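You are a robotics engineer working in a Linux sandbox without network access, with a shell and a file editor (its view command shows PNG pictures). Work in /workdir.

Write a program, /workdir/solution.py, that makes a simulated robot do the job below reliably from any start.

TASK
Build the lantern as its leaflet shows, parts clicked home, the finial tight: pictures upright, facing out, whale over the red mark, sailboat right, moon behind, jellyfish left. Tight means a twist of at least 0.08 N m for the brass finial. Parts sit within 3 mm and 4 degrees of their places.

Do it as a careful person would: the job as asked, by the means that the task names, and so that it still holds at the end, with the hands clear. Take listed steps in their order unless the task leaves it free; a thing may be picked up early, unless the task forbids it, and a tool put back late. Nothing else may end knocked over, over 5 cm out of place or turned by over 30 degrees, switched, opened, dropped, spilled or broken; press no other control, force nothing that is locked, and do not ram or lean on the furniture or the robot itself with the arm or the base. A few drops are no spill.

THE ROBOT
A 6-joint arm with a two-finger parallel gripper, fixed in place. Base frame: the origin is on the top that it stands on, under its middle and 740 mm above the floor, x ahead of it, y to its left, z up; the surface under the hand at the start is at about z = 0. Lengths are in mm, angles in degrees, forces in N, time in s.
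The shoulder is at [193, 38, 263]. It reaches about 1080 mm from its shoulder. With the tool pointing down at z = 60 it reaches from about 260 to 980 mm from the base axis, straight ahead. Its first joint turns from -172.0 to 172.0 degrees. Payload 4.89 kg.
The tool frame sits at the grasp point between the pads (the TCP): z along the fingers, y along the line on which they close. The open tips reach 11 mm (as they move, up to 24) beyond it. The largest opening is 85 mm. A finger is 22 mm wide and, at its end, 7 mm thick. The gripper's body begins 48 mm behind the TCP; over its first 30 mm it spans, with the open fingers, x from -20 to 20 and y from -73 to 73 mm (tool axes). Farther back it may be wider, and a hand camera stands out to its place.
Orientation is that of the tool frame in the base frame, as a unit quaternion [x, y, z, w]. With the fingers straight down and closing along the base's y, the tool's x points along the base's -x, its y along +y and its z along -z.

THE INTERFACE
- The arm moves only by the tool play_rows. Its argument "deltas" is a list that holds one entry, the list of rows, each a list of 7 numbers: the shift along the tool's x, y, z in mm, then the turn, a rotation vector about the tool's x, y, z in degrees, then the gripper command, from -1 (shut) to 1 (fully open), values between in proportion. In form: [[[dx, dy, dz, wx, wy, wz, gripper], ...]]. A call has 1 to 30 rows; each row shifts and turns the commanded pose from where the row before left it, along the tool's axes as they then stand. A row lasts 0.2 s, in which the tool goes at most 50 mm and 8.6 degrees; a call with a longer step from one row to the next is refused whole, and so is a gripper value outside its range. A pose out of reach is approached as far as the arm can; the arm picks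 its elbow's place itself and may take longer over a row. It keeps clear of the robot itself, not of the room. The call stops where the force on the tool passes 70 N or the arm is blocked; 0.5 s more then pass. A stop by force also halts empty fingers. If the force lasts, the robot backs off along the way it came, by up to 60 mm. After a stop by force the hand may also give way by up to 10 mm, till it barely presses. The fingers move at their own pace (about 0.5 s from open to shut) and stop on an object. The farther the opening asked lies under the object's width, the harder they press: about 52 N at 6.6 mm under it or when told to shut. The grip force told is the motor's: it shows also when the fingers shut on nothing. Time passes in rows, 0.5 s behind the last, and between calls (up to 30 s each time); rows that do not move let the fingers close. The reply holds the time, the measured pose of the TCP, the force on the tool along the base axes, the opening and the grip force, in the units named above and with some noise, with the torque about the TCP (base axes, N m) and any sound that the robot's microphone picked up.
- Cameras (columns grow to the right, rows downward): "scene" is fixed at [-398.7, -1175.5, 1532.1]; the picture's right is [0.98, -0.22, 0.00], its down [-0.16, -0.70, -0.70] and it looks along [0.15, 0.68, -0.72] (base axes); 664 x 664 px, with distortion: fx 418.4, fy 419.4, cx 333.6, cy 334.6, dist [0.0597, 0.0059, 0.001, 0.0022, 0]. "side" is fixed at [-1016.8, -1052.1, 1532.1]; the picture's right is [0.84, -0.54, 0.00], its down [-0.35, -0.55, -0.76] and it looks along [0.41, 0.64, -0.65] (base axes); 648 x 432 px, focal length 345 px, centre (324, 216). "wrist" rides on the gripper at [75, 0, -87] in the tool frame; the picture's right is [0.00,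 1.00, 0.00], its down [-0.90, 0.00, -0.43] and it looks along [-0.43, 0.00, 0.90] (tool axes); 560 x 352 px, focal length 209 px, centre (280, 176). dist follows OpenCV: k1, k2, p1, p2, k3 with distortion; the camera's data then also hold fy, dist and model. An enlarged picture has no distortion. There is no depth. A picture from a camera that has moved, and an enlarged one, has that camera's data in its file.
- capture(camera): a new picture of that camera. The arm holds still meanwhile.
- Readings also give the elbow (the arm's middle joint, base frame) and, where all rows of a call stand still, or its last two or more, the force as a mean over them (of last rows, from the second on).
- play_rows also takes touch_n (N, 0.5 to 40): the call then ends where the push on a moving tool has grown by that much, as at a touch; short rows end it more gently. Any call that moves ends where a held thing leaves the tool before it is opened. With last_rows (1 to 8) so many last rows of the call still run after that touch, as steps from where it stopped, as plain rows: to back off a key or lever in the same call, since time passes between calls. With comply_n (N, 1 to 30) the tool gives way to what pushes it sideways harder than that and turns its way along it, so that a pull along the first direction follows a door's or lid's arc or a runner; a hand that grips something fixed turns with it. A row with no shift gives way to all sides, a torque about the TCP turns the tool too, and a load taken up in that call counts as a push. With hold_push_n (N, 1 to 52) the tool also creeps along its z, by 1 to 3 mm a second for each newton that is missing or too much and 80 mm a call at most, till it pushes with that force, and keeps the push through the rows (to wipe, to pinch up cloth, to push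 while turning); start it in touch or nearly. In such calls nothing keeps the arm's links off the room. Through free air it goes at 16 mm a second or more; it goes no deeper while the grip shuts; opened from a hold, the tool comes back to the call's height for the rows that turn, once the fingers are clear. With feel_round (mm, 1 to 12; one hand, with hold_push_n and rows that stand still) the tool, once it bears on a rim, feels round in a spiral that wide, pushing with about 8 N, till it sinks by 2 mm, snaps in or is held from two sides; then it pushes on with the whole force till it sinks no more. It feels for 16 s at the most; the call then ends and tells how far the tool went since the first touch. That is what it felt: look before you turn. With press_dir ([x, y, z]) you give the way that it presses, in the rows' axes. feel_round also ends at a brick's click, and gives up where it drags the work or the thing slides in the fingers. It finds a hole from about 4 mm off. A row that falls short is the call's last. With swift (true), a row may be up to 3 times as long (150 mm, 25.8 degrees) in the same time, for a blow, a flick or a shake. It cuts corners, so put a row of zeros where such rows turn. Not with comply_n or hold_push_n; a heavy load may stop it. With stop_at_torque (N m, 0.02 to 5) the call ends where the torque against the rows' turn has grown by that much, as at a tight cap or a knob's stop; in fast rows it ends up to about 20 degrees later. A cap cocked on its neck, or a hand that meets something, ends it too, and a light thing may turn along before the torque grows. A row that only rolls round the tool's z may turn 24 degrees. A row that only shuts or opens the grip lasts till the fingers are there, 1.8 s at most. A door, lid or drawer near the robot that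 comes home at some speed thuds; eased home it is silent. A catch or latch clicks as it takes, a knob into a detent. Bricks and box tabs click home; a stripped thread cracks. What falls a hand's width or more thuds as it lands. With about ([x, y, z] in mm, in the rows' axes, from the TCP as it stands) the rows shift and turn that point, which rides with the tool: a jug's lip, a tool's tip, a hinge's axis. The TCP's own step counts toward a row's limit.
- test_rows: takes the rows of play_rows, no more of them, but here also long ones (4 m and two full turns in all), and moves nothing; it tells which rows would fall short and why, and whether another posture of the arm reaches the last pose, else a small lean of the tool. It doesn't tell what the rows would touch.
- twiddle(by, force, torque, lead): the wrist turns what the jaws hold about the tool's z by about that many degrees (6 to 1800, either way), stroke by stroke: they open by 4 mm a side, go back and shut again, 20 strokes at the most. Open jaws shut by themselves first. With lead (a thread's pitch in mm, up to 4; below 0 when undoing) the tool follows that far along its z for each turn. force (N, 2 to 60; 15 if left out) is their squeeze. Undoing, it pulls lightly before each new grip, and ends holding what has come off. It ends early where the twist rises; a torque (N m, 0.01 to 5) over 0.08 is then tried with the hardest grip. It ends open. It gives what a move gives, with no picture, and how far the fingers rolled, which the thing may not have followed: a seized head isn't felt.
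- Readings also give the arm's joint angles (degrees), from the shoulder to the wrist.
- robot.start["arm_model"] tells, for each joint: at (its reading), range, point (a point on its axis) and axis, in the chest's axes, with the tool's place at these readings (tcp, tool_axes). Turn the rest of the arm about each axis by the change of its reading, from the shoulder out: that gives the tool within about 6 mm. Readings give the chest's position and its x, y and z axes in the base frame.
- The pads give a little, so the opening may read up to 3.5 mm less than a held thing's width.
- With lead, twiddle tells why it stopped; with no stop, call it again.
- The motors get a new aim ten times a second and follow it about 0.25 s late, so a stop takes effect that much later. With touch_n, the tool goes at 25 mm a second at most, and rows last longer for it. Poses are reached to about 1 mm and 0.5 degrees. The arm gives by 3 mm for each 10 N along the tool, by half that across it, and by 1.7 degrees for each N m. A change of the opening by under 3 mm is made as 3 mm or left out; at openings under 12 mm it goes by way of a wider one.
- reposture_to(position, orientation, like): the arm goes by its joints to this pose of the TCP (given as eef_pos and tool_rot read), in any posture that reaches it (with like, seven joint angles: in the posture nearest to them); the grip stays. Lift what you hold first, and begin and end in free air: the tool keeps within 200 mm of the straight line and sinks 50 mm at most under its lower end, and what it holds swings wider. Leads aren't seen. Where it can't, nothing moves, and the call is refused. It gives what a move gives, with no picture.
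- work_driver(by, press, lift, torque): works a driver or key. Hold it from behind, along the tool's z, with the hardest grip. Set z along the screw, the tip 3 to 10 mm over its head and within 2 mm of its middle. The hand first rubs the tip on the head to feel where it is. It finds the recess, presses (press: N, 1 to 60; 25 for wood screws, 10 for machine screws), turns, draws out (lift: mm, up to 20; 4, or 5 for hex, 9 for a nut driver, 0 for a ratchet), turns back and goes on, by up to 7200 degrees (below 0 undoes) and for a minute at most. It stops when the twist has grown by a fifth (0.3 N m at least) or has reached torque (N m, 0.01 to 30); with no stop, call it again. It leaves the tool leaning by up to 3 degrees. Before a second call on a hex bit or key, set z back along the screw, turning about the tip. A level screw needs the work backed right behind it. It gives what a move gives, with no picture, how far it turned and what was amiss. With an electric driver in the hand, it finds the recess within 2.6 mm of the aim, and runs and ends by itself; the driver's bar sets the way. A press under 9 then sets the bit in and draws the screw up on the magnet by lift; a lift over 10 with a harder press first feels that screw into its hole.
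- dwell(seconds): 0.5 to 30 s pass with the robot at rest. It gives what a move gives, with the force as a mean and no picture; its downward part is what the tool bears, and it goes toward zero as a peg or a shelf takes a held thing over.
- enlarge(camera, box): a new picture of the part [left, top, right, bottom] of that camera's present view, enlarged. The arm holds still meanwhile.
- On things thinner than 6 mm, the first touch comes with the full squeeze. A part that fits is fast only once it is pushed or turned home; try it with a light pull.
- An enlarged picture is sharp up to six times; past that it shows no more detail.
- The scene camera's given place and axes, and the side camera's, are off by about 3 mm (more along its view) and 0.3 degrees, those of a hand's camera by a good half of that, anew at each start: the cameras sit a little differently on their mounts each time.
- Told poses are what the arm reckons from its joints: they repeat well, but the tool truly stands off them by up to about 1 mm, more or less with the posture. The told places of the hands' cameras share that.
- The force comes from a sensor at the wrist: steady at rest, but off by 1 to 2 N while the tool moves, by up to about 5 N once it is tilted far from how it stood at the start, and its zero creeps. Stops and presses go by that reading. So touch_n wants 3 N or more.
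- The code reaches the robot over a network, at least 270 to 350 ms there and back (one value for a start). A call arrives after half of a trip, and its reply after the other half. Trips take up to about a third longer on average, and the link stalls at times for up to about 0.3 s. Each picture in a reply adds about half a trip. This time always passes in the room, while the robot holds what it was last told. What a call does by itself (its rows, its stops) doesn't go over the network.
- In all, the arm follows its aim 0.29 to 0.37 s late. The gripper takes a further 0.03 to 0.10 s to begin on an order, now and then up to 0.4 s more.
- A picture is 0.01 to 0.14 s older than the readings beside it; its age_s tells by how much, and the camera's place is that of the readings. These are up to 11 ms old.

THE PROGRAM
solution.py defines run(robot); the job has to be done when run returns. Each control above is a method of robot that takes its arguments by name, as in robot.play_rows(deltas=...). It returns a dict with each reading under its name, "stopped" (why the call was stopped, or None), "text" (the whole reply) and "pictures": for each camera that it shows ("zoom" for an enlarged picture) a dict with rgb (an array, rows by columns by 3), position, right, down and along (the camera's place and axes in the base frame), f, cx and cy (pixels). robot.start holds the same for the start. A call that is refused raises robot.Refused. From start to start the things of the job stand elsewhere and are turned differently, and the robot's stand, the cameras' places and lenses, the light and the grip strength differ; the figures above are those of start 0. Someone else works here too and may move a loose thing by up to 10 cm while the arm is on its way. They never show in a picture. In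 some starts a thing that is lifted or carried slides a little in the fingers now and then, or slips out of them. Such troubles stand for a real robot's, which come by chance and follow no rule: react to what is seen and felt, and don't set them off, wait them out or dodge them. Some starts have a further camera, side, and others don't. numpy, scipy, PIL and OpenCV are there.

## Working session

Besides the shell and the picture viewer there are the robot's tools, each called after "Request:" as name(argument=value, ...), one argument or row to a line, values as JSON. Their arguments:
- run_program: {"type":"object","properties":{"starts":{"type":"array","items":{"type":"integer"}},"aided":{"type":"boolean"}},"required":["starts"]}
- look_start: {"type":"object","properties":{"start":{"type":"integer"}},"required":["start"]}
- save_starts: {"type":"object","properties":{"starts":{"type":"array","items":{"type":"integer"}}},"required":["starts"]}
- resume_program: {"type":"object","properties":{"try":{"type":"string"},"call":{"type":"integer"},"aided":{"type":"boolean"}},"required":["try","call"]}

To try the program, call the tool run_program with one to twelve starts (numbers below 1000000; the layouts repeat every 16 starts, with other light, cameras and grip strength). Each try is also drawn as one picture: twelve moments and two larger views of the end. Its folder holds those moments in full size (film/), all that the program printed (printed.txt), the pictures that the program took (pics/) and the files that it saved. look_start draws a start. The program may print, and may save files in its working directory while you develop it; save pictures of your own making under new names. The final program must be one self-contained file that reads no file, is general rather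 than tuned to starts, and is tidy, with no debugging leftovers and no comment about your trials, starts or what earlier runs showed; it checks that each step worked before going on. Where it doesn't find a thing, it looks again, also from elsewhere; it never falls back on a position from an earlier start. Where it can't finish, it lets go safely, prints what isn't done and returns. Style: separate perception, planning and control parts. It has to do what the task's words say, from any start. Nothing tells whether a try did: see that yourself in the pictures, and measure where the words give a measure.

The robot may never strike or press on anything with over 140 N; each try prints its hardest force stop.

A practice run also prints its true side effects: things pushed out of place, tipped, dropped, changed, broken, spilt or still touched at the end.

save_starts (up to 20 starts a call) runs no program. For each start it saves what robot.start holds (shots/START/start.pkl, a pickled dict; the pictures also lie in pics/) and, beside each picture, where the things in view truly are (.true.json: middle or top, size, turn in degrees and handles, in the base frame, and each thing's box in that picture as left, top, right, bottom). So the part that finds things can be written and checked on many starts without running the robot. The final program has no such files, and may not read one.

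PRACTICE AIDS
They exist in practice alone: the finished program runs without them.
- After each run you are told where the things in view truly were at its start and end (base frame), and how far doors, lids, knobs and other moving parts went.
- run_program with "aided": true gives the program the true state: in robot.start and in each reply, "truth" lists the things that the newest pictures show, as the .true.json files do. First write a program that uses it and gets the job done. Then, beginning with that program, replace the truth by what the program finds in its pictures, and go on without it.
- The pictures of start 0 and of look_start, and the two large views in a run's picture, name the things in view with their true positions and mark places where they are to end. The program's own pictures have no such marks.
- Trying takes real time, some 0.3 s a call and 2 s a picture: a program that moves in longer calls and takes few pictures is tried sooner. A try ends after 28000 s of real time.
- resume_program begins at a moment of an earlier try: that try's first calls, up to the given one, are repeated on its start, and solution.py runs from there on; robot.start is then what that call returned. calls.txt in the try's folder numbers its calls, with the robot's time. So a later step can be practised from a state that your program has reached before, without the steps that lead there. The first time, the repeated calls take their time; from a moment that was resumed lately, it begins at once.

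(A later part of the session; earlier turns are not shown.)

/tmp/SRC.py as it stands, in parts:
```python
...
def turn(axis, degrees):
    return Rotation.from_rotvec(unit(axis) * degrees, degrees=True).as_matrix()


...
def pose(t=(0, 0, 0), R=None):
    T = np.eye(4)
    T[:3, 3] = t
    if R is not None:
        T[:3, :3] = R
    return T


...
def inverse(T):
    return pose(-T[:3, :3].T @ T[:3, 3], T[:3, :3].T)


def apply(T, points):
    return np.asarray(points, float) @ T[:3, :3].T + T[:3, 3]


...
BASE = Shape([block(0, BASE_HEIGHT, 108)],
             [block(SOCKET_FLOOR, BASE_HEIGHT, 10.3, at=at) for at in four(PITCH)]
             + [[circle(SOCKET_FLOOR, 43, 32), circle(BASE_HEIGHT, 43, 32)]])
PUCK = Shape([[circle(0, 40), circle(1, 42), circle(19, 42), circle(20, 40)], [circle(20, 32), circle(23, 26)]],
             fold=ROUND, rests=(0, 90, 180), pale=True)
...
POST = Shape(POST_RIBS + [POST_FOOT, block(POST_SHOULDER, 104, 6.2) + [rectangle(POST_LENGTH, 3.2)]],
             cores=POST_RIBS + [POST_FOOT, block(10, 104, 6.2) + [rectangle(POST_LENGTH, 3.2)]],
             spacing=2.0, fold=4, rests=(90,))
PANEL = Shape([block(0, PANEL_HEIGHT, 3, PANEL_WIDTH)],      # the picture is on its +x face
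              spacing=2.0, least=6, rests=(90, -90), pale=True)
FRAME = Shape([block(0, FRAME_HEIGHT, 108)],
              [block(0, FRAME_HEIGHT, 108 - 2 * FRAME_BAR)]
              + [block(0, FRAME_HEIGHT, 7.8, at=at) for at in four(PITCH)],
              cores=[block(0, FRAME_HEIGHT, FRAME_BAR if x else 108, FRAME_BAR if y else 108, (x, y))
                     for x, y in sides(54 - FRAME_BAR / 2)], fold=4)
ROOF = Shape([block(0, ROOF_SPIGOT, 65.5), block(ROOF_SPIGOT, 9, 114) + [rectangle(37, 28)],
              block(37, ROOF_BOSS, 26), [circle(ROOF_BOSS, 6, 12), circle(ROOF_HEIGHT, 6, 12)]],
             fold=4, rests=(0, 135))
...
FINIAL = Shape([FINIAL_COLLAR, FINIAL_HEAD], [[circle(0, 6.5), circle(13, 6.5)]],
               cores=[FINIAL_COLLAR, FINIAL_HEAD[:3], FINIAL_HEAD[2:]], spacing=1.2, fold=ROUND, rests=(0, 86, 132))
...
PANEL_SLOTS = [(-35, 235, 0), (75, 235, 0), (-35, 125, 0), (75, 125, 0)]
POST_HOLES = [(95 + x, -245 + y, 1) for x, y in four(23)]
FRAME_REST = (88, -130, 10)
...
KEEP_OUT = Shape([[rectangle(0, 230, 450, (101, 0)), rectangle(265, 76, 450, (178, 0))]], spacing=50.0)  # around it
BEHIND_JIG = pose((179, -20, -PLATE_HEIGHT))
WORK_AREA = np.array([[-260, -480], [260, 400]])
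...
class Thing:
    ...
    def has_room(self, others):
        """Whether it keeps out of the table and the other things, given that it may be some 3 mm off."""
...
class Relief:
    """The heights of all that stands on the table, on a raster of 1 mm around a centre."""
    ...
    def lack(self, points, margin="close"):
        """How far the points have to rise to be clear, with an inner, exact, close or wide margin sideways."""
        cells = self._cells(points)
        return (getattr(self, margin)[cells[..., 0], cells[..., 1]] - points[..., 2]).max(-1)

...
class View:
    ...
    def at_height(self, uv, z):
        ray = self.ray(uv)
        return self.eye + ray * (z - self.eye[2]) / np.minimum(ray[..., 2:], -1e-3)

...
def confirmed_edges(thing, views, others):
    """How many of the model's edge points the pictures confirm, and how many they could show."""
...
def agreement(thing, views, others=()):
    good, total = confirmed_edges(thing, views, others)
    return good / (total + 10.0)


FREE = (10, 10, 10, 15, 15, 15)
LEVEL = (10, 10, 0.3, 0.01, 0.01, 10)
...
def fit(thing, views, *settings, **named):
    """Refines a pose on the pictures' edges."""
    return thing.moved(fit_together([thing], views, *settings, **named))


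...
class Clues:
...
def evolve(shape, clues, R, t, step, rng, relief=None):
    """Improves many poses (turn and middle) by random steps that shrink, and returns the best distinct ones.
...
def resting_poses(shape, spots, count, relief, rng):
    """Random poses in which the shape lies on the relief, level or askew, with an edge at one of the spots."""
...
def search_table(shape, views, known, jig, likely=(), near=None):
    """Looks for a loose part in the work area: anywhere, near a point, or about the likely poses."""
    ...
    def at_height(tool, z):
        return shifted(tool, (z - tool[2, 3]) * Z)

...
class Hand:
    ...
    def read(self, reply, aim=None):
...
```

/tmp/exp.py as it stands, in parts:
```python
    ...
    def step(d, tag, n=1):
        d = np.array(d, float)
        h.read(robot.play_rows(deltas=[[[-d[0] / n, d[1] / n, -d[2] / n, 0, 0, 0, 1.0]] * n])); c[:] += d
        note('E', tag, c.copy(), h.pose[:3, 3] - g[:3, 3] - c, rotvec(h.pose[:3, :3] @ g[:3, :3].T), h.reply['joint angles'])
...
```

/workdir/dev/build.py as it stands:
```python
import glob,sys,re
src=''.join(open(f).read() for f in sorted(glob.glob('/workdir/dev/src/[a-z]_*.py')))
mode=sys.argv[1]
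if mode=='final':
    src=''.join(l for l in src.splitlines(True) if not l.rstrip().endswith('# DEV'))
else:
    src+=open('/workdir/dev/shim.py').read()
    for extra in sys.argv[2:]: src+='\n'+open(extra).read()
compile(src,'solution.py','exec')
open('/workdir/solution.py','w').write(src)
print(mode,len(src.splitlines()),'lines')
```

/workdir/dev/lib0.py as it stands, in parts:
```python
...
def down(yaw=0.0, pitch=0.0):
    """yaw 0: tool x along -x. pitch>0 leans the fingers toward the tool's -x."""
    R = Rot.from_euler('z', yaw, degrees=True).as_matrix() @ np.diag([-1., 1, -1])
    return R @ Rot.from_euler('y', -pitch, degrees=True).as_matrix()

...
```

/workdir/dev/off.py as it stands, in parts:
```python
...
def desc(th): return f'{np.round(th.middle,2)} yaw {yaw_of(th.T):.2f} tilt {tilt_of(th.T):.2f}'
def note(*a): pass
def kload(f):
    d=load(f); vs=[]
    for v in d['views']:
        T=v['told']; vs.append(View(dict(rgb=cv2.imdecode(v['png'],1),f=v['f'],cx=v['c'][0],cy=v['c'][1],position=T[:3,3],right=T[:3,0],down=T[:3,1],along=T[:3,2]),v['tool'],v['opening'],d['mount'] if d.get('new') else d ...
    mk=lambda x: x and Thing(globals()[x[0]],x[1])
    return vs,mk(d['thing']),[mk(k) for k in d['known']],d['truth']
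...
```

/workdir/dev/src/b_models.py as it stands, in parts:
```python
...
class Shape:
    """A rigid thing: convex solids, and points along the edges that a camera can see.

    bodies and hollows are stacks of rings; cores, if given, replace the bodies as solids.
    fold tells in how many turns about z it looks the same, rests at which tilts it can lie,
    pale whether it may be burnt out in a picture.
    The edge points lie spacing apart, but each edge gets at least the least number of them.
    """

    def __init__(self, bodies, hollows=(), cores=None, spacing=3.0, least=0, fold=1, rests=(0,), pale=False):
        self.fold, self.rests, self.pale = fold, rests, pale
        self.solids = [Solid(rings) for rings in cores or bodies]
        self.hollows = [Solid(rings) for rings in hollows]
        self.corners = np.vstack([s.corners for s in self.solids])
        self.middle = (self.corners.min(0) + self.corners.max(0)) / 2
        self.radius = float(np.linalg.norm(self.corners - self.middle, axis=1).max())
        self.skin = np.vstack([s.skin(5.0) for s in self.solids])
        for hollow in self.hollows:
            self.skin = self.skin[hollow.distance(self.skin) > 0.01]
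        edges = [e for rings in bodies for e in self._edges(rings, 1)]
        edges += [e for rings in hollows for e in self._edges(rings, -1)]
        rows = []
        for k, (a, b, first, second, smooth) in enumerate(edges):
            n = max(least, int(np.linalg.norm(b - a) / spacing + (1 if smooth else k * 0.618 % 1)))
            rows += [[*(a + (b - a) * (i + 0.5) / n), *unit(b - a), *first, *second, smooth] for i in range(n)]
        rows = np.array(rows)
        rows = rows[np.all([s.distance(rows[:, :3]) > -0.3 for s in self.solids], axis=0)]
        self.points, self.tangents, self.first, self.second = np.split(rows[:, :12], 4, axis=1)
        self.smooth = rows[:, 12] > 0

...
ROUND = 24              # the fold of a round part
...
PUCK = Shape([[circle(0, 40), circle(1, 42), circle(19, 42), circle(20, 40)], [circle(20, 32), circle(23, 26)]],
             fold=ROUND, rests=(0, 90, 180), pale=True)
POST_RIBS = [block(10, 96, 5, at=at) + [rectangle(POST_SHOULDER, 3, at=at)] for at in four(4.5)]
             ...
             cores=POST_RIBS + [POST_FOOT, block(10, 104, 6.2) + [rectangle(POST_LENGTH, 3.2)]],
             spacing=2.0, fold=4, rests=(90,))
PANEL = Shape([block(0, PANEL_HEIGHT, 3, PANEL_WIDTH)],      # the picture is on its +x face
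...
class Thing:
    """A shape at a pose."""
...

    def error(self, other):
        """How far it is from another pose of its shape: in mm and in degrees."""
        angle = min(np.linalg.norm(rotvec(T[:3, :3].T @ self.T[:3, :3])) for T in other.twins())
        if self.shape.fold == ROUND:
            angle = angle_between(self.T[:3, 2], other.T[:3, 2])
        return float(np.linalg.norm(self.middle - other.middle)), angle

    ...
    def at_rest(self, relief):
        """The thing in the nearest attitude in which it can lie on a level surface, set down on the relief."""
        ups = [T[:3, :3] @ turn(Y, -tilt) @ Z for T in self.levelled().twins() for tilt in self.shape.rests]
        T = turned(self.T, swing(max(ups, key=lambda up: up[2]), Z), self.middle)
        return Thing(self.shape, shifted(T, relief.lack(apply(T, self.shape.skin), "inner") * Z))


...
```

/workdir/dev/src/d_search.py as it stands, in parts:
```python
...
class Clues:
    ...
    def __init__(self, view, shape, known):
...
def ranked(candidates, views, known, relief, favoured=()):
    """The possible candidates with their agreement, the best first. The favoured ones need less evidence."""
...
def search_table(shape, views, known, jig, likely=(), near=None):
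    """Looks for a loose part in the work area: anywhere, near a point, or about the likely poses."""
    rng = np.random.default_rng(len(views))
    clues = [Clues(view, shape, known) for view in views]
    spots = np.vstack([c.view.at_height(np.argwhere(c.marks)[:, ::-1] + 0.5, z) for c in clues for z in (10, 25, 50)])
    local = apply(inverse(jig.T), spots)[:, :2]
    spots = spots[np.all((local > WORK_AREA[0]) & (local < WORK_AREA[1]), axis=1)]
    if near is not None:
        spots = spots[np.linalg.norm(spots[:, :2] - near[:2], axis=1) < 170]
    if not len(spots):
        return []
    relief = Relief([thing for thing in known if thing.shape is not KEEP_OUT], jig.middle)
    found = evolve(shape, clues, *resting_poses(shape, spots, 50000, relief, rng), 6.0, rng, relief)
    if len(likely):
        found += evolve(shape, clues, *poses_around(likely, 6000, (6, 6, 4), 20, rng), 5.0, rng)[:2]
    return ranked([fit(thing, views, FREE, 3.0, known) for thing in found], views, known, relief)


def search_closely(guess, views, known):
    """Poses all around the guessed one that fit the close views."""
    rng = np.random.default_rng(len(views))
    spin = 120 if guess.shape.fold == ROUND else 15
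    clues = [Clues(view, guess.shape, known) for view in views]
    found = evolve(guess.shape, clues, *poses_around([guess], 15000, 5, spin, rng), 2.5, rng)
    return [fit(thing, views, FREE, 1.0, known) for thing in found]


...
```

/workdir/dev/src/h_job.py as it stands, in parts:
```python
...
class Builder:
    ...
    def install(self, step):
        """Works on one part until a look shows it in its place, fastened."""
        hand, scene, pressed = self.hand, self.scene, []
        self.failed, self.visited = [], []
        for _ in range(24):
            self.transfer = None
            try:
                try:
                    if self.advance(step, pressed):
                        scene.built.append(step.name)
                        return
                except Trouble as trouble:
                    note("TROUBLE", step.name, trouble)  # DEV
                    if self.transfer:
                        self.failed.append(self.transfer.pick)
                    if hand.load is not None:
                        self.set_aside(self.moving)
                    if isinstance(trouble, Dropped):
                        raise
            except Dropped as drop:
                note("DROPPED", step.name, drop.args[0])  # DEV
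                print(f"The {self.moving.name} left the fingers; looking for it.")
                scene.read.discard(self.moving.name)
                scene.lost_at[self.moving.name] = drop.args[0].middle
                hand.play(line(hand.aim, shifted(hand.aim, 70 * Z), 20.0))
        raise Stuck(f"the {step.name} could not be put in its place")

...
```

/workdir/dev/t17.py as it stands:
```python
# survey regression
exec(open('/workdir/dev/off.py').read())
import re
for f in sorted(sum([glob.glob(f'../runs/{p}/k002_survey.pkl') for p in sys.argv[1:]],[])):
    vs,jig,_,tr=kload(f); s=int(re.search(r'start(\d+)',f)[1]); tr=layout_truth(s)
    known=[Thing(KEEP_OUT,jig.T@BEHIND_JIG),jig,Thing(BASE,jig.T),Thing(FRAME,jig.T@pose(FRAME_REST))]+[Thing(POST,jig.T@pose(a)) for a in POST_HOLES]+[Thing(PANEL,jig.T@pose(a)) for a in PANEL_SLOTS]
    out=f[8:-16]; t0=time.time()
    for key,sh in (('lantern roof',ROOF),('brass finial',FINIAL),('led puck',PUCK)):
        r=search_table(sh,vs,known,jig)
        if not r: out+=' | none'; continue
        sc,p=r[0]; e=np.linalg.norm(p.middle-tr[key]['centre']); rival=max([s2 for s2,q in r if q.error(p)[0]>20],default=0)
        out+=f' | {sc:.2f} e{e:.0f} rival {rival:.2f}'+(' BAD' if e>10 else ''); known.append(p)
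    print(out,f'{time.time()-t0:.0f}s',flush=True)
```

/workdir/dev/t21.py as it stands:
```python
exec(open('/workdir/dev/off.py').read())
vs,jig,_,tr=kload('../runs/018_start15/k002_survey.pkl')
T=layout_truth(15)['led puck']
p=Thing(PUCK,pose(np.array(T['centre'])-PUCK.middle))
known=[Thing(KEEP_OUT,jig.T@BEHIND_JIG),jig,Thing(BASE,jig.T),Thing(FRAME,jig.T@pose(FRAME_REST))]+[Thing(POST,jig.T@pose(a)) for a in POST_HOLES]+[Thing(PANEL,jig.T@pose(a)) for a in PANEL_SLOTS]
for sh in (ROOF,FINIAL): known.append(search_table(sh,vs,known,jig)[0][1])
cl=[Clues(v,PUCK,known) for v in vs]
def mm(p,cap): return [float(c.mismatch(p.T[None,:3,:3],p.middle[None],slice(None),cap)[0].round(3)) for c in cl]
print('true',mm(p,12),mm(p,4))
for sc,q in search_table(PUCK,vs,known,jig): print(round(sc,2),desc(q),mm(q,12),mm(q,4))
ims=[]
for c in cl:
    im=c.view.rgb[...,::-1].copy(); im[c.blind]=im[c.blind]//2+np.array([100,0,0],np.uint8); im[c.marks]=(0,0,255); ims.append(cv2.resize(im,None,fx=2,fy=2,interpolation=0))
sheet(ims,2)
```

```bash
cd /workdir/dev; cat >> t21.py <<'E'
rng=np.random.default_rng(3)
spots = np.vstack([c.view.at_height(np.argwhere(c.marks)[:, ::-1] + 0.5, z) for c in cl for z in (10, 25, 50)])
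local = apply(inverse(jig.T), spots)[:, :2]
spots = spots[np.all((local > WORK_AREA[0]) & (local < WORK_AREA[1]), axis=1)]
relief = Relief([thing for thing in known if thing.shape is not KEEP_OUT], jig.middle)
R,t=resting_poses(PUCK, spots, 50000, relief, rng)
print(len(spots),'near',(np.linalg.norm(t-p.middle,axis=1)<10).sum())
found = evolve(PUCK, cl, R,t, 6.0, rng, relief)
for q in found:
    f=fit(q,vs,FREE,3.0,known); print(desc(q),mm(q,4),'->',desc(f),round(agreement(f,vs,known),2),relief.lack(apply(f.T,PUCK.skin)).round(1),f.has_room(known))
E
python3 t21.py
```

```text
true [-0.144, -0.143, -0.154] [-0.049, -0.077, -0.093]
0.42 [ 168.14 -104.85   22.02] yaw -166.26 tilt 97.00 [-0.031, -0.044, 0.0] [-0.012, -0.018, 0.0]
0.29 [ 149.65 -123.85   25.1 ] yaw -11.25 tilt 88.67 [-0.027, 0.011, 0.0] [-0.0, 0.047, 0.0]
7740 near 621
[ 225.46 -617.26   17.46] yaw 88.49 tilt 173.64 [-0.08, -0.09, -0.08] -> [ 225.22 -617.71   16.93] yaw 58.61 tilt 178.03 0.87 4.0 False
[ 225.89 -617.7    18.11] yaw 106.15 tilt 172.79 [-0.099, -0.073, -0.088] -> [ 225.25 -617.71   16.92] yaw 63.72 tilt 178.06 0.87 4.0 False
[ 261.16 -605.89   41.06] yaw -97.76 tilt 112.54 [-0.017, -0.027, -0.013] -> [ 262.12 -611.22   38.65] yaw -98.80 tilt 113.88 0.4 7.7 False
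[ 260.19 -604.97   42.45] yaw -107.69 tilt 113.32 [-0.034, -0.03, 0.01] -> [ 262.07 -610.83   38.83] yaw -107.26 tilt 114.03 0.41 7.6 False
[ 150.98 -122.88   23.41] yaw -13.12 tilt 83.09 [-0.025, -0.027, 0.0] -> [ 149.65 -123.85   25.1 ] yaw -11.25 tilt 88.67 0.29 -3.9 True
[ 167.73 -105.46   22.4 ] yaw -165.76 tilt 96.51 [-0.016, -0.03, 0.0] -> [ 168.14 -104.85   22.02] yaw -166.26 tilt 97.00 0.42 -0.3 True
```

```bash
cd /workdir/dev; python3 - <<'E'
import re
def sub(f,a,b,n=1):
    s=open(f).read(); assert s.count(a)>=1,(f,a); assert n==0 or s.count(a)==n,(f,a,s.count(a)); open(f,'w').write(s.replace(a,b))
f='src/b_models.py'
sub(f,'''    pale whether it may be burnt out in a picture.
''','''    pale whether it may be burnt out in a picture, waist about which height it looks much the same upside down.
''')
sub(f,'''    def __init__(self, bodies, hollows=(), cores=None, spacing=3.0, least=0, fold=1, rests=(0,), pale=False):
        self.fold, self.rests, self.pale = fold, rests, pale
''','''    def __init__(self, bodies, hollows=(), cores=None, spacing=3.0, least=0, fold=1, rests=(0,),
                 pale=False, waist=None):
        self.fold, self.rests, self.pale, self.waist = fold, rests, pale, waist
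''')
sub(f,"fold=ROUND, rests=(0, 90, 180), pale=True)","fold=ROUND, rests=(0, 90, 180), pale=True, waist=10)")
sub(f,"spacing=2.0, fold=4, rests=(90,))","spacing=2.0, fold=4, rests=(90,), waist=53)")
sub(f,'''    def error(self, other):
''','''    def lookalikes(self):
        """The thing itself and, if that is easily mistaken for it, the thing turned end for end."""
        if self.shape.waist is None:
            return [self]
        return [self, Thing(self.shape, self.T @ pose((0, 0, 2 * self.shape.waist), turn(Y, 180)))]

    def error(self, other):
''')
f='src/d_search.py'
sub(f,'''    return ranked([fit(thing, views, FREE, 3.0, known) for thing in found], views, known, relief)
''','''    found = [other for thing in found for other in fit(thing, views, FREE, 3.0, known).lookalikes()]
    resting = [fit(thing.at_rest(relief), views, LEVEL, 2.0, known) for thing in found]
    return ranked(found + resting, views, known, relief)
''')
sub(f,'''    return [fit(thing, views, FREE, 1.0, known) for thing in found]
''','''    return [fit(other, views, FREE, 1.0, known) for thing in found[:4] for other in thing.lookalikes()]
''')
E
python3 t17.py '014_*' '016_*' '017_*' '018_*'
```

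```text
014_start0 | 0.80 e2 rival 0.24 | 0.77 e1 rival 0.00 | 0.73 e1 rival 0.68 16s
014_start1 | 0.84 e1 rival 0.14 | 0.83 e1 rival 0.00 | 0.66 e1 rival 0.62 17s
014_start11 | 0.75 e3 rival 0.06 | 0.41 e5 rival 0.00 | 0.72 e2 rival 0.40 17s
014_start12 | 0.75 e0 rival 0.12 | 0.58 e4 rival 0.00 | 0.66 e1 rival 0.63 18s
014_start14 | 0.78 e1 rival 0.08 | 0.77 e0 rival 0.00 | 0.77 e1 rival 0.65 19s
014_start3 | 0.81 e1 rival 0.07 | 0.61 e3 rival 0.00 | 0.70 e1 rival 0.61 15s
014_start4 | 0.73 e1 rival 0.07 | 0.59 e6 rival 0.42 | 0.74 e1 rival 0.55 17s
014_start5 | 0.80 e5 rival 0.24 | 0.83 e5 rival 0.00 | 0.76 e5 rival 0.70 14s
014_start7 | 0.77 e3 rival 0.13 | 0.62 e2 rival 0.00 | 0.71 e1 rival 0.71 14s
014_start9 | 0.80 e1 rival 0.18 | 0.79 e2 rival 0.00 | 0.79 e1 rival 0.66 15s
016_start0 | 0.80 e1 rival 0.13 | 0.51 e5 rival 0.00 | 0.75 e1 rival 0.38 14s
016_start3 | 0.81 e1 rival 0.27 | 0.46 e4 rival 0.00 | 0.70 e1 rival 0.50 14s
016_start5 | 0.76 e1 rival 0.14 | 0.83 e1 rival 0.00 | 0.75 e1 rival 0.60 15s
016_start9 | 0.80 e1 rival 0.06 | 0.81 e0 rival 0.00 | 0.74 e1 rival 0.65 14s
017_start10 | 0.84 e1 rival 0.05 | 0.84 e1 rival 0.00 | 0.67 e1 rival 0.69 17s
017_start13 | 0.82 e1 rival 0.12 | 0.80 e1 rival 0.00 | 0.75 e2 rival 0.45 15s
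017_start5 | 0.74 e1 rival 0.21 | 0.80 e1 rival 0.00 | 0.73 e1 rival 0.52 15s
017_start8 | 0.76 e4 rival 0.28 | 0.67 e5 rival 0.00 | 0.80 e4 rival 0.73 14s
018_start10 | 0.85 e1 rival 0.12 | 0.85 e0 rival 0.00 | 0.65 e1 rival 0.70 15s
018_start13 | 0.81 e1 rival 0.07 | 0.81 e0 rival 0.00 | 0.71 e1 rival 0.60 15s
018_start15 | 0.78 e1 rival 0.10 | 0.44 e4 rival 0.00 | 0.68 e1 rival 0.42 15s
018_start18 | 0.75 e2 rival 0.40 | 0.62 e4 rival 0.00 | 0.73 e1 rival 0.42 14s
```

```bash
cd /workdir; grep -v '^      \.' runs/018_start18/log.txt | grep -E 'TROUBLE|DROP|drag|far pic|make room|carry|search|STEP' | cut -c1-170 | head -120
```

```text
STEP LED puck error 101.49 19.65
carry LED puck [105.7 -489.6 11.5 y180.0 t0.0] tool <109.2 -489.6 32.5 lean9 roll-96>
STEP LED puck error 130.25 0.00
carry LED puck [235.4 -489.6 28.5 y-0.0 t0.0] tool <235.4 -489.6 50.0 lean0 roll-40>
INJECTED DROP at <221.1 -489.7 112.7 lean0 roll-42>
TROUBLE LED puck <<run_path>.Thing object at 0x7fd1803c9250>
DROPPED LED puck [235.3 -489.7 91.9 y-0.0 t0.4]
search LED puck 0.71 [236.2 -498.2 33.5 y-170.2 t152.1] 0.71 [236.2 -498.2 33.6 y-169.1 t151.8] 0.57 [236.2 -496.8 36.2 y-51.8 t28.3]
STEP LED puck error 9.80 150.11
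carry LED puck [175.6 -639.6 30.0 y-60.0 t90.0] tool <169.7 -629.4 50.3 lean27 roll-35>
STEP LED puck error 160.96 90.00
carry LED puck [175.6 -639.6 20.5 y-60.0 t0.0] tool <168.5 -627.3 33.3 lean45 roll-34>
STEP LED puck error 161.37 0.00
carry LED puck [235.2 -489.8 28.5 y-0.1 t0.0] tool <235.2 -489.8 50.0 lean0 roll-40>
STEP LED puck error 0.23 0.09
STEP post 1 error 274.59 0.16
carry post 1 [276.7 -447.9 70.0 y-0.1 t0.0] tool <276.7 -447.9 113.1 lean0 roll-80>
STEP post 1 error 0.54 0.17
STEP post 2 error 239.55 0.20
carry post 2 [276.5 -530.5 70.0 y-0.2 t0.0] tool <276.5 -530.5 113.1 lean0 roll-81>
INJECTED DROP at <290.1 -571.8 205.8 lean0 roll-81>
TROUBLE post 2 <<run_path>.Thing object at 0x7fd1803caa50>
DROPPED post 2 [280.5 -543.8 163.2 y0.3 t0.3]
search post 2 0.74 [323.3 -537.3 29.2 y67.7 t105.7] 0.67 [323.3 -537.1 29.3 y-102.6 t74.6] 0.41 [313.3 -569.3 38.5 y-12.6 t75.3]
STEP post 2 error 63.40 107.10
carry post 2 [105.6 -599.6 7.0 y90.0 t90.0] tool <105.6 -573.7 26.3 lean9 roll-8>
STEP post 2 error 195.08 90.00
carry post 2 [353.6 -711.6 63.0 y-90.0 t0.0] tool <353.6 -693.0 96.6 lean45 roll-168>
STEP post 2 error 196.82 0.48
carry post 2 [276.5 -530.5 70.0 y-0.2 t0.0] tool <276.5 -530.5 113.1 lean0 roll-81>
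STEP post 2 error 0.83 0.13
STEP post 3 error 286.42 0.27
carry post 3 [194.4 -447.9 70.0 y0.1 t0.0] tool <194.4 -447.9 113.1 lean0 roll-90>
INJECTED DROP at <226.9 -523.1 175.8 lean0 roll-87>
TROUBLE post 3 <<run_path>.Thing object at 0x7fd1803cb0b0>
DROPPED post 3 [210.4 -484.9 131.9 y0.9 t0.4]
search post 3 0.74 [208.3 -420.9 29.4 y35.4 t107.0] 0.62 [209.8 -419.2 28.7 y-118.7 t72.7] 0.00 [359.3 -543.7 42.2 y104.9 t77.7]
STEP post 3 error 50.40 110.28
carry post 3 [105.6 -619.6 7.0 y90.0 t90.0] tool <105.6 -637.2 27.1 lean18 roll-7>
STEP post 3 error 202.64 90.00
carry post 3 [194.4 -447.9 70.0 y90.1 t0.0] tool <194.4 -466.4 117.6 lean45 roll-0>
TROUBLE post 3 <<run_path>.Thing object at 0x7fd180270ad0>
DROPPED post 3 [105.6 -618.1 98.9 y89.9 t90.1]
search post 3 0.73 [134.7 -606.8 7.9 y86.8 t90.5] 0.73 [134.7 -606.8 7.9 y86.8 t90.5] 0.39 [130.2 -592.3 41.0 y72.7 t133.8]
STEP post 3 error 180.49 90.01
carry post 3 [185.6 -609.6 16.0 y120.0 t90.0] tool <171.1 -584.5 42.8 lean0 roll-32>
STEP post 3 error 170.54 93.79
carry post 3 [194.4 -447.9 70.0 y90.1 t0.0] tool <194.4 -467.4 113.2 lean54 roll-0>
STEP post 3 error 0.46 0.43
STEP post 4 error 254.20 0.23
carry post 4 [194.3 -529.8 70.0 y0.0 t0.0] tool <194.3 -529.8 113.1 lean0 roll-90>
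STEP post 4 error 0.91 1.39
STEP whale panel error 234.82 0.44
carry whale panel [194.2 -488.3 71.0 y179.9 t0.0] tool <194.2 -488.3 116.0 lean0 roll0>
INJECTED DROP at <200.7 -254.1 202.6 lean0 roll2>
TROUBLE whale panel <<run_path>.Thing object at 0x7fd1803ca8d0>
DROPPED whale panel [200.7 -254.4 171.9 y-180.0 t0.4]
search whale panel 0.54 [100.4 -127.1 22.9 y-84.3 t70.7]
search whale panel 0.70 [201.3 -253.7 53.2 y-26.0 t179.1] 0.70 [201.3 -253.7 53.2 y-25.1 t179.1]
STEP whale panel error 234.99 0.41
carry whale panel [194.2 -488.3 71.0 y179.9 t0.0] tool <194.2 -488.3 116.0 lean0 roll0>
STEP whale panel error 1.21 0.23
STEP sailboat panel error 182.47 89.72
carry sailboat panel [234.9 -529.8 71.0 y-90.2 t0.0] tool <234.9 -529.8 116.0 lean0 roll-85>
INJECTED DROP at <285.0 -419.4 224.8 lean0 roll-17>
TROUBLE sailboat panel <<run_path>.Thing object at 0x7fd180271f10>
DROPPED sailboat panel [272.6 -447.5 179.5 y-135.7 t0.2]
search sailboat panel 0.85 [282.1 -410.1 52.9 y16.2 t167.8] 0.85 [282.1 -410.1 52.9 y16.2 t167.8]
STEP sailboat panel error 130.25 68.43
carry sailboat panel [234.9 -529.8 71.0 y-90.2 t0.0] tool <234.9 -529.8 116.0 lean0 roll-85>
STEP sailboat panel error 0.79 0.29
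STEP moon panel error 145.82 179.91
carry moon panel [275.5 -488.7 71.0 y0.1 t0.0] tool <275.5 -488.7 116.1 lean0 roll-171>
STEP moon panel error 0.91 0.25
STEP jellyfish panel error 208.54 90.01
carry jellyfish panel [234.3 -447.8 71.0 y90.1 t0.0] tool <234.3 -447.8 116.1 lean0 roll95>
STEP jellyfish panel error 0.67 0.20
STEP top frame error 185.78 0.54
carry top frame [234.4 -488.7 120.6 y0.1 t0.0] tool <234.4 -445.1 140.9 lean0 roll-85>
INJECTED DROP at <323.3 -576.3 121.5 lean0 roll-77>
TROUBLE top frame <<run_path>.Thing object at 0x7fd1802137d0>
DROPPED top frame [323.0 -619.8 127.2 y-0.3 t0.3]
search top frame 0.83 [323.7 -618.8 23.4 y179.8 t0.1] 0.83 [323.7 -618.8 23.4 y179.8 t0.1] 0.82 [323.7 -618.8 23.4 y-0.2 t0.2]
STEP top frame error 185.10 0.41
carry top frame [234.4 -488.7 120.6 y0.1 t0.0] tool <234.5 -532.3 141.0 lean0 roll-86>
STEP top frame error 0.73 0.31
STEP roof error 314.06 17.38
carry roof [234.4 -489.3 149.3 y-179.8 t0.3] tool <234.4 -489.1 180.6 lean0 roll-86>
INJECTED DROP at <120.8 -764.4 188.8 lean12 roll-87>
TROUBLE roof <<run_path>.Thing object at 0x7fd1803cb5f0>
DROPPED roof [126.5 -764.6 171.0 y167.0 t11.5]
search roof 0.83 [115.5 -783.1 36.9 y-8.9 t8.4] 0.83 [115.5 -783.1 36.9 y-8.9 t8.4]
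STEP roof error 336.37 12.42
carry roof [234.4 -489.3 149.3 y0.2 t0.3] tool <234.4 -489.1 180.6 lean0 roll-86>
STEP roof error 1.15 0.17
STEP finial error 196.48 0.60
carry finial [195.6 -649.6 21.0 y0.0 t0.0] tool <193.8 -651.5 35.9 lean9 roll-138>
STEP finial error 231.02 0.33
carry finial [234.2 -488.1 182.3 y-0.1 t0.3] tool <234.1 -488.1 197.4 lean0 roll-40>
TROUBLE finial <<run_path>.Thing object at 0x7fd18025af90>
DROPPED finial [196.0 -649.6 41.7 y0.1 t0.3]
search finial 0.43 [197.3 -652.0 17.5 y-90.3 t125.4] 0.43 [197.3 -652.0 17.4 y-90.3 t125.5]
search finial 0.45 [196.6 -652.9 17.1 y-87.6 t122.8] 0.42 [197.1 -652.5 16.6 y-68.8 t127.7] 0.00 [239.7 -479.1 181.3 y2.5 t5.9]
STEP finial error 231.15 0.33
carry finial [234.2 -488.1 182.3 y-0.1 t0.3] tool <234.1 -488.1 197.4 lean0 roll-70>
INJECTED DROP at <195.9 -649.6 179.2 lean0 roll-75>
TROUBLE finial <<run_path>.Thing object at 0x7fd180387350>
DROPPED finial [195.9 -649.2 191.7 y-0.2 t0.3]
search finial 0.45 [198.8 -647.0 17.0 y15.4 t118.9] 0.44 [198.7 -647.0 16.9 y13.5 t119.9]
STEP finial error 229.91 0.33
carry finial [234.2 -488.1 182.3 y-0.1 t0.3] tool <234.1 -488.1 197.4 lean0 roll-100>
STEP finial error 5.43 1.40
STEP finial error 1.03 0.06
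```

```bash
cd /workdir; for s in 10 13; do echo == $s; grep -v '^      \.' runs/018_start$s/log.txt | grep -E 'TROUBLE|INJ|drag|far pic|make room|carry|search|STEP' | grep -v 'Thing object' | cut -c1-150 | awk '/STEP whale|STEP post 4/{p=1} p' | head -60; done
```

```text
== 10
STEP post 4 error 254.97 0.05
carry post 4 [193.5 -529.9 69.9 y0.0 t0.0] tool <193.5 -530.0 112.9 lean0 roll-90>
INJECTED DROP at <288.0 -719.6 176.5 lean0 roll-83>
search post 4 0.76 [299.3 -743.2 72.7 y1.2 t1.1] 0.76 [299.3 -743.2 72.7 y1.2 t1.1] 0.74 [299.3 -743.2 71.4 y1.3 t1.0]
STEP post 4 error 238.03 1.32
carry post 4 [193.5 -529.9 69.9 y0.0 t0.0] tool <193.5 -530.0 112.9 lean0 roll-90>
STEP post 4 error 0.44 0.56
STEP whale panel error 234.90 0.05
carry whale panel [193.7 -489.0 70.9 y-179.9 t0.0] tool <193.7 -489.0 115.9 lean0 roll-0>
INJECTED DROP at <196.0 -403.9 225.4 lean0 roll0>
search whale panel 0.86 [143.7 -382.8 10.4 y-0.9 t78.6] 0.86 [143.7 -382.8 10.3 y-0.9 t78.6] 0.68 [57.3 -384.4 12.8 y179.8 t103.8]
STEP whale panel error 131.82 179.89
carry whale panel [85.5 -559.5 1.5 y-90.0 t90.0] tool <85.5 -575.7 15.9 lean9 roll-10>
STEP whale panel error 146.76 119.88
carry whale panel [193.7 -489.0 105.9 y-179.9 t0.0] tool <210.6 -489.0 149.2 lean54 roll125>
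far picture 0.39 0.86
STEP whale panel error 146.94 120.10
carry whale panel [193.7 -489.0 105.9 y-179.9 t0.0] tool <209.9 -489.0 145.1 lean63 roll-45>
STEP whale panel error 0.73 0.15
STEP sailboat panel error 182.76 90.06
carry sailboat panel [234.6 -530.2 70.9 y-90.0 t0.0] tool <234.6 -530.2 115.9 lean0 roll-86>
INJECTED DROP at <259.9 -475.1 225.6 lean0 roll-52>
search sailboat panel 0.89 [248.4 -489.0 49.5 y50.7 t119.2] 0.89 [248.4 -488.9 49.5 y49.8 t60.8]
STEP sailboat panel error 48.16 160.17
== 13
STEP post 4 error 254.84 0.08
carry post 4 [193.4 -529.3 70.0 y-0.1 t0.0] tool <193.4 -529.3 113.1 lean0 roll-90>
STEP post 4 error 0.42 0.26
STEP whale panel error 235.11 0.08
carry whale panel [193.4 -488.4 71.0 y179.9 t0.0] tool <193.4 -488.4 116.1 lean0 roll0>
STEP whale panel error 1.00 0.21
STEP sailboat panel error 182.39 89.93
carry sailboat panel [234.4 -529.2 71.0 y-90.1 t0.0] tool <234.4 -529.2 116.1 lean0 roll-86>
INJECTED DROP at <309.4 -363.9 217.0 lean0 roll17>
search sailboat panel 0.88 [371.6 -431.2 10.4 y55.6 t89.5] 0.85 [371.7 -431.2 10.1 y56.7 t90.1] 0.37 [385.8 -400.2 54.0 y36.6 t105.0]
STEP sailboat panel error 178.78 156.30
carry sailboat panel [95.0 -428.9 1.5 y90.0 t90.0] tool <95.0 -459.9 15.4 lean0 roll-13>
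STEP sailboat panel error 185.57 179.83
carry sailboat panel [234.4 -529.2 106.0 y-90.1 t0.0] tool <234.4 -546.1 145.7 lean63 roll1>
STEP sailboat panel error 0.44 0.18
STEP moon panel error 146.61 179.98
carry moon panel [275.5 -488.5 71.1 y-0.0 t0.0] tool <275.5 -488.5 116.1 lean0 roll-171>
INJECTED DROP at <213.4 -385.7 224.0 lean0 roll-29>
search moon panel 0.85 [271.5 -376.0 20.6 y179.7 t100.7] 0.88 [271.4 -376.0 19.7 y178.5 t76.7] 0.45 [227.2 -373.4 53.0 y-2.0 t4.8]
STEP moon panel error 123.98 178.91
carry moon panel [275.5 -488.5 106.1 y-0.0 t0.0] tool <288.7 -488.5 150.3 lean45 roll126>
STEP moon panel error 0.68 0.02
STEP jellyfish panel error 208.10 89.97
carry jellyfish panel [234.8 -447.4 71.1 y90.0 t0.0] tool <234.8 -447.4 116.1 lean0 roll95>
INJECTED DROP at <297.5 -286.3 224.7 lean0 roll35>
search jellyfish panel 0.76 [246.4 -275.6 19.2 y180.0 t100.5] 0.69 [246.6 -275.5 18.9 y179.9 t100.6] 0.55 [190.2 -354.7 70.1 y6.6 t171.6]
STEP jellyfish panel error 179.63 125.84
carry jellyfish panel [234.8 -447.4 106.1 y-8.8 t180.0] tool <234.8 -462.3 144.7 lean63 roll2>
far picture 0.26 0.88
STEP jellyfish panel error 0.31 0.25
STEP top frame error 185.02 0.06
carry top frame [234.4 -488.7 120.6 y0.0 t0.0] tool <234.4 -445.1 140.9 lean0 roll-85>
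STEP top frame error 0.61 0.43
STEP roof error 257.75 0.27
carry roof [234.2 -488.7 149.7 y179.8 t0.1] tool <234.2 -488.8 180.9 lean0 roll-85>
STEP roof error 1.13 0.28
STEP finial error 229.64 0.00
carry finial [234.5 -487.8 182.3 y0.2 t0.0] tool <234.5 -487.8 197.4 lean0 roll-41>
INJECTED DROP at <173.6 -617.3 220.7 lean0 roll-47>
search finial 0.45 [167.2 -637.3 17.4 y-67.6 t123.9] 0.45 [167.1 -637.3 17.2 y-69.8 t127.2]
STEP finial error 229.30 0.00
carry finial [234.5 -487.8 182.3 y0.2 t0.0] tool <234.5 -487.8 197.4 lean0 roll-71>
STEP finial error 5.13 1.26
STEP finial error 0.40 0.00
```

```bash
cd /workdir/dev; cat > t21.py <<'E'
exec(open('/workdir/dev/off.py').read())
for r in ('014_start0','014_start7','017_start10','018_start10'):
    vs,jig,_,tr=kload(f'../runs/{r}/k002_survey.pkl')
    known=[Thing(KEEP_OUT,jig.T@BEHIND_JIG),jig,Thing(BASE,jig.T),Thing(FRAME,jig.T@pose(FRAME_REST))]+[Thing(POST,jig.T@pose(a)) for a in POST_HOLES]+[Thing(PANEL,jig.T@pose(a)) for a in PANEL_SLOTS]
    for sh in (ROOF,FINIAL): known.append(search_table(sh,vs,known,jig)[0][1])
    res=search_table(PUCK,vs,known,jig)
    print(r,desc(res[0][1]),[(round(sc,2),desc(q),confirmed_edges(q,vs,known)) for sc,q in res if q.error(res[0][1])[0]>20][:2])
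E
python3 t21.py
```

```text
014_start0 [ 178.41 -594.66   20.22] yaw 33.27 tilt 1.82 [(np.float64(0.47), '[153.09 -91.99  21.78] yaw 3.27 tilt 82.56', (np.int64(109), np.float32(220.0))), (np.float64(0.68), '[ 495.88 -729.72   22.37] yaw -96.84 tilt 111.95', (np.int64(40), np.float32(49.0)))]
014_start7 [ 136.45 -470.91   18.55] yaw -43.10 tilt 21.98 [(np.float64(0.65), '[ 485.82 -281.83   23.86] yaw 91.03 tilt 86.15', (np.int64(62), np.float32(86.0))), (np.float64(0.65), '[ 487.71 -281.75   24.41] yaw 88.39 tilt 86.05', (np.int64(62), np.float32(86.0)))]
017_start10 [ 223.09 -590.6    19.96] yaw -43.56 tilt 1.91 [(np.float64(0.69), '[ 483.64 -245.47   20.98] yaw -172.38 tilt 90.00', (np.int64(116), np.float32(158.0))), (np.float64(0.67), '[ 488.86 -244.47   19.18] yaw -172.80 tilt 92.27', (np.int64(111), np.float32(156.0)))]
018_start10 [ 223.24 -590.64   19.87] yaw -172.51 tilt 1.72 [(np.float64(0.62), '[ 185.1  -262.69   45.53] yaw -135.39 tilt 101.94', (np.int64(165), np.float32(256.0))), (np.float64(0.7), '[ 485.27 -243.26   25.5 ] yaw -70.17 tilt 90.91', (np.int64(110), np.float32(146.96484)))]
```

```bash
cd /workdir/dev; python3 - <<'E'
s=open('src/h_job.py').read()
s=s.replace('note("TROUBLE", step.name, trouble)  # DEV','note("TROUBLE", step.name, type(trouble).__name__ if isinstance(trouble, Dropped) else trouble)  # DEV')
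open('src/h_job.py','w').write(s)
E
python3 build.py dev
```

```text
dev 2110 lines
```

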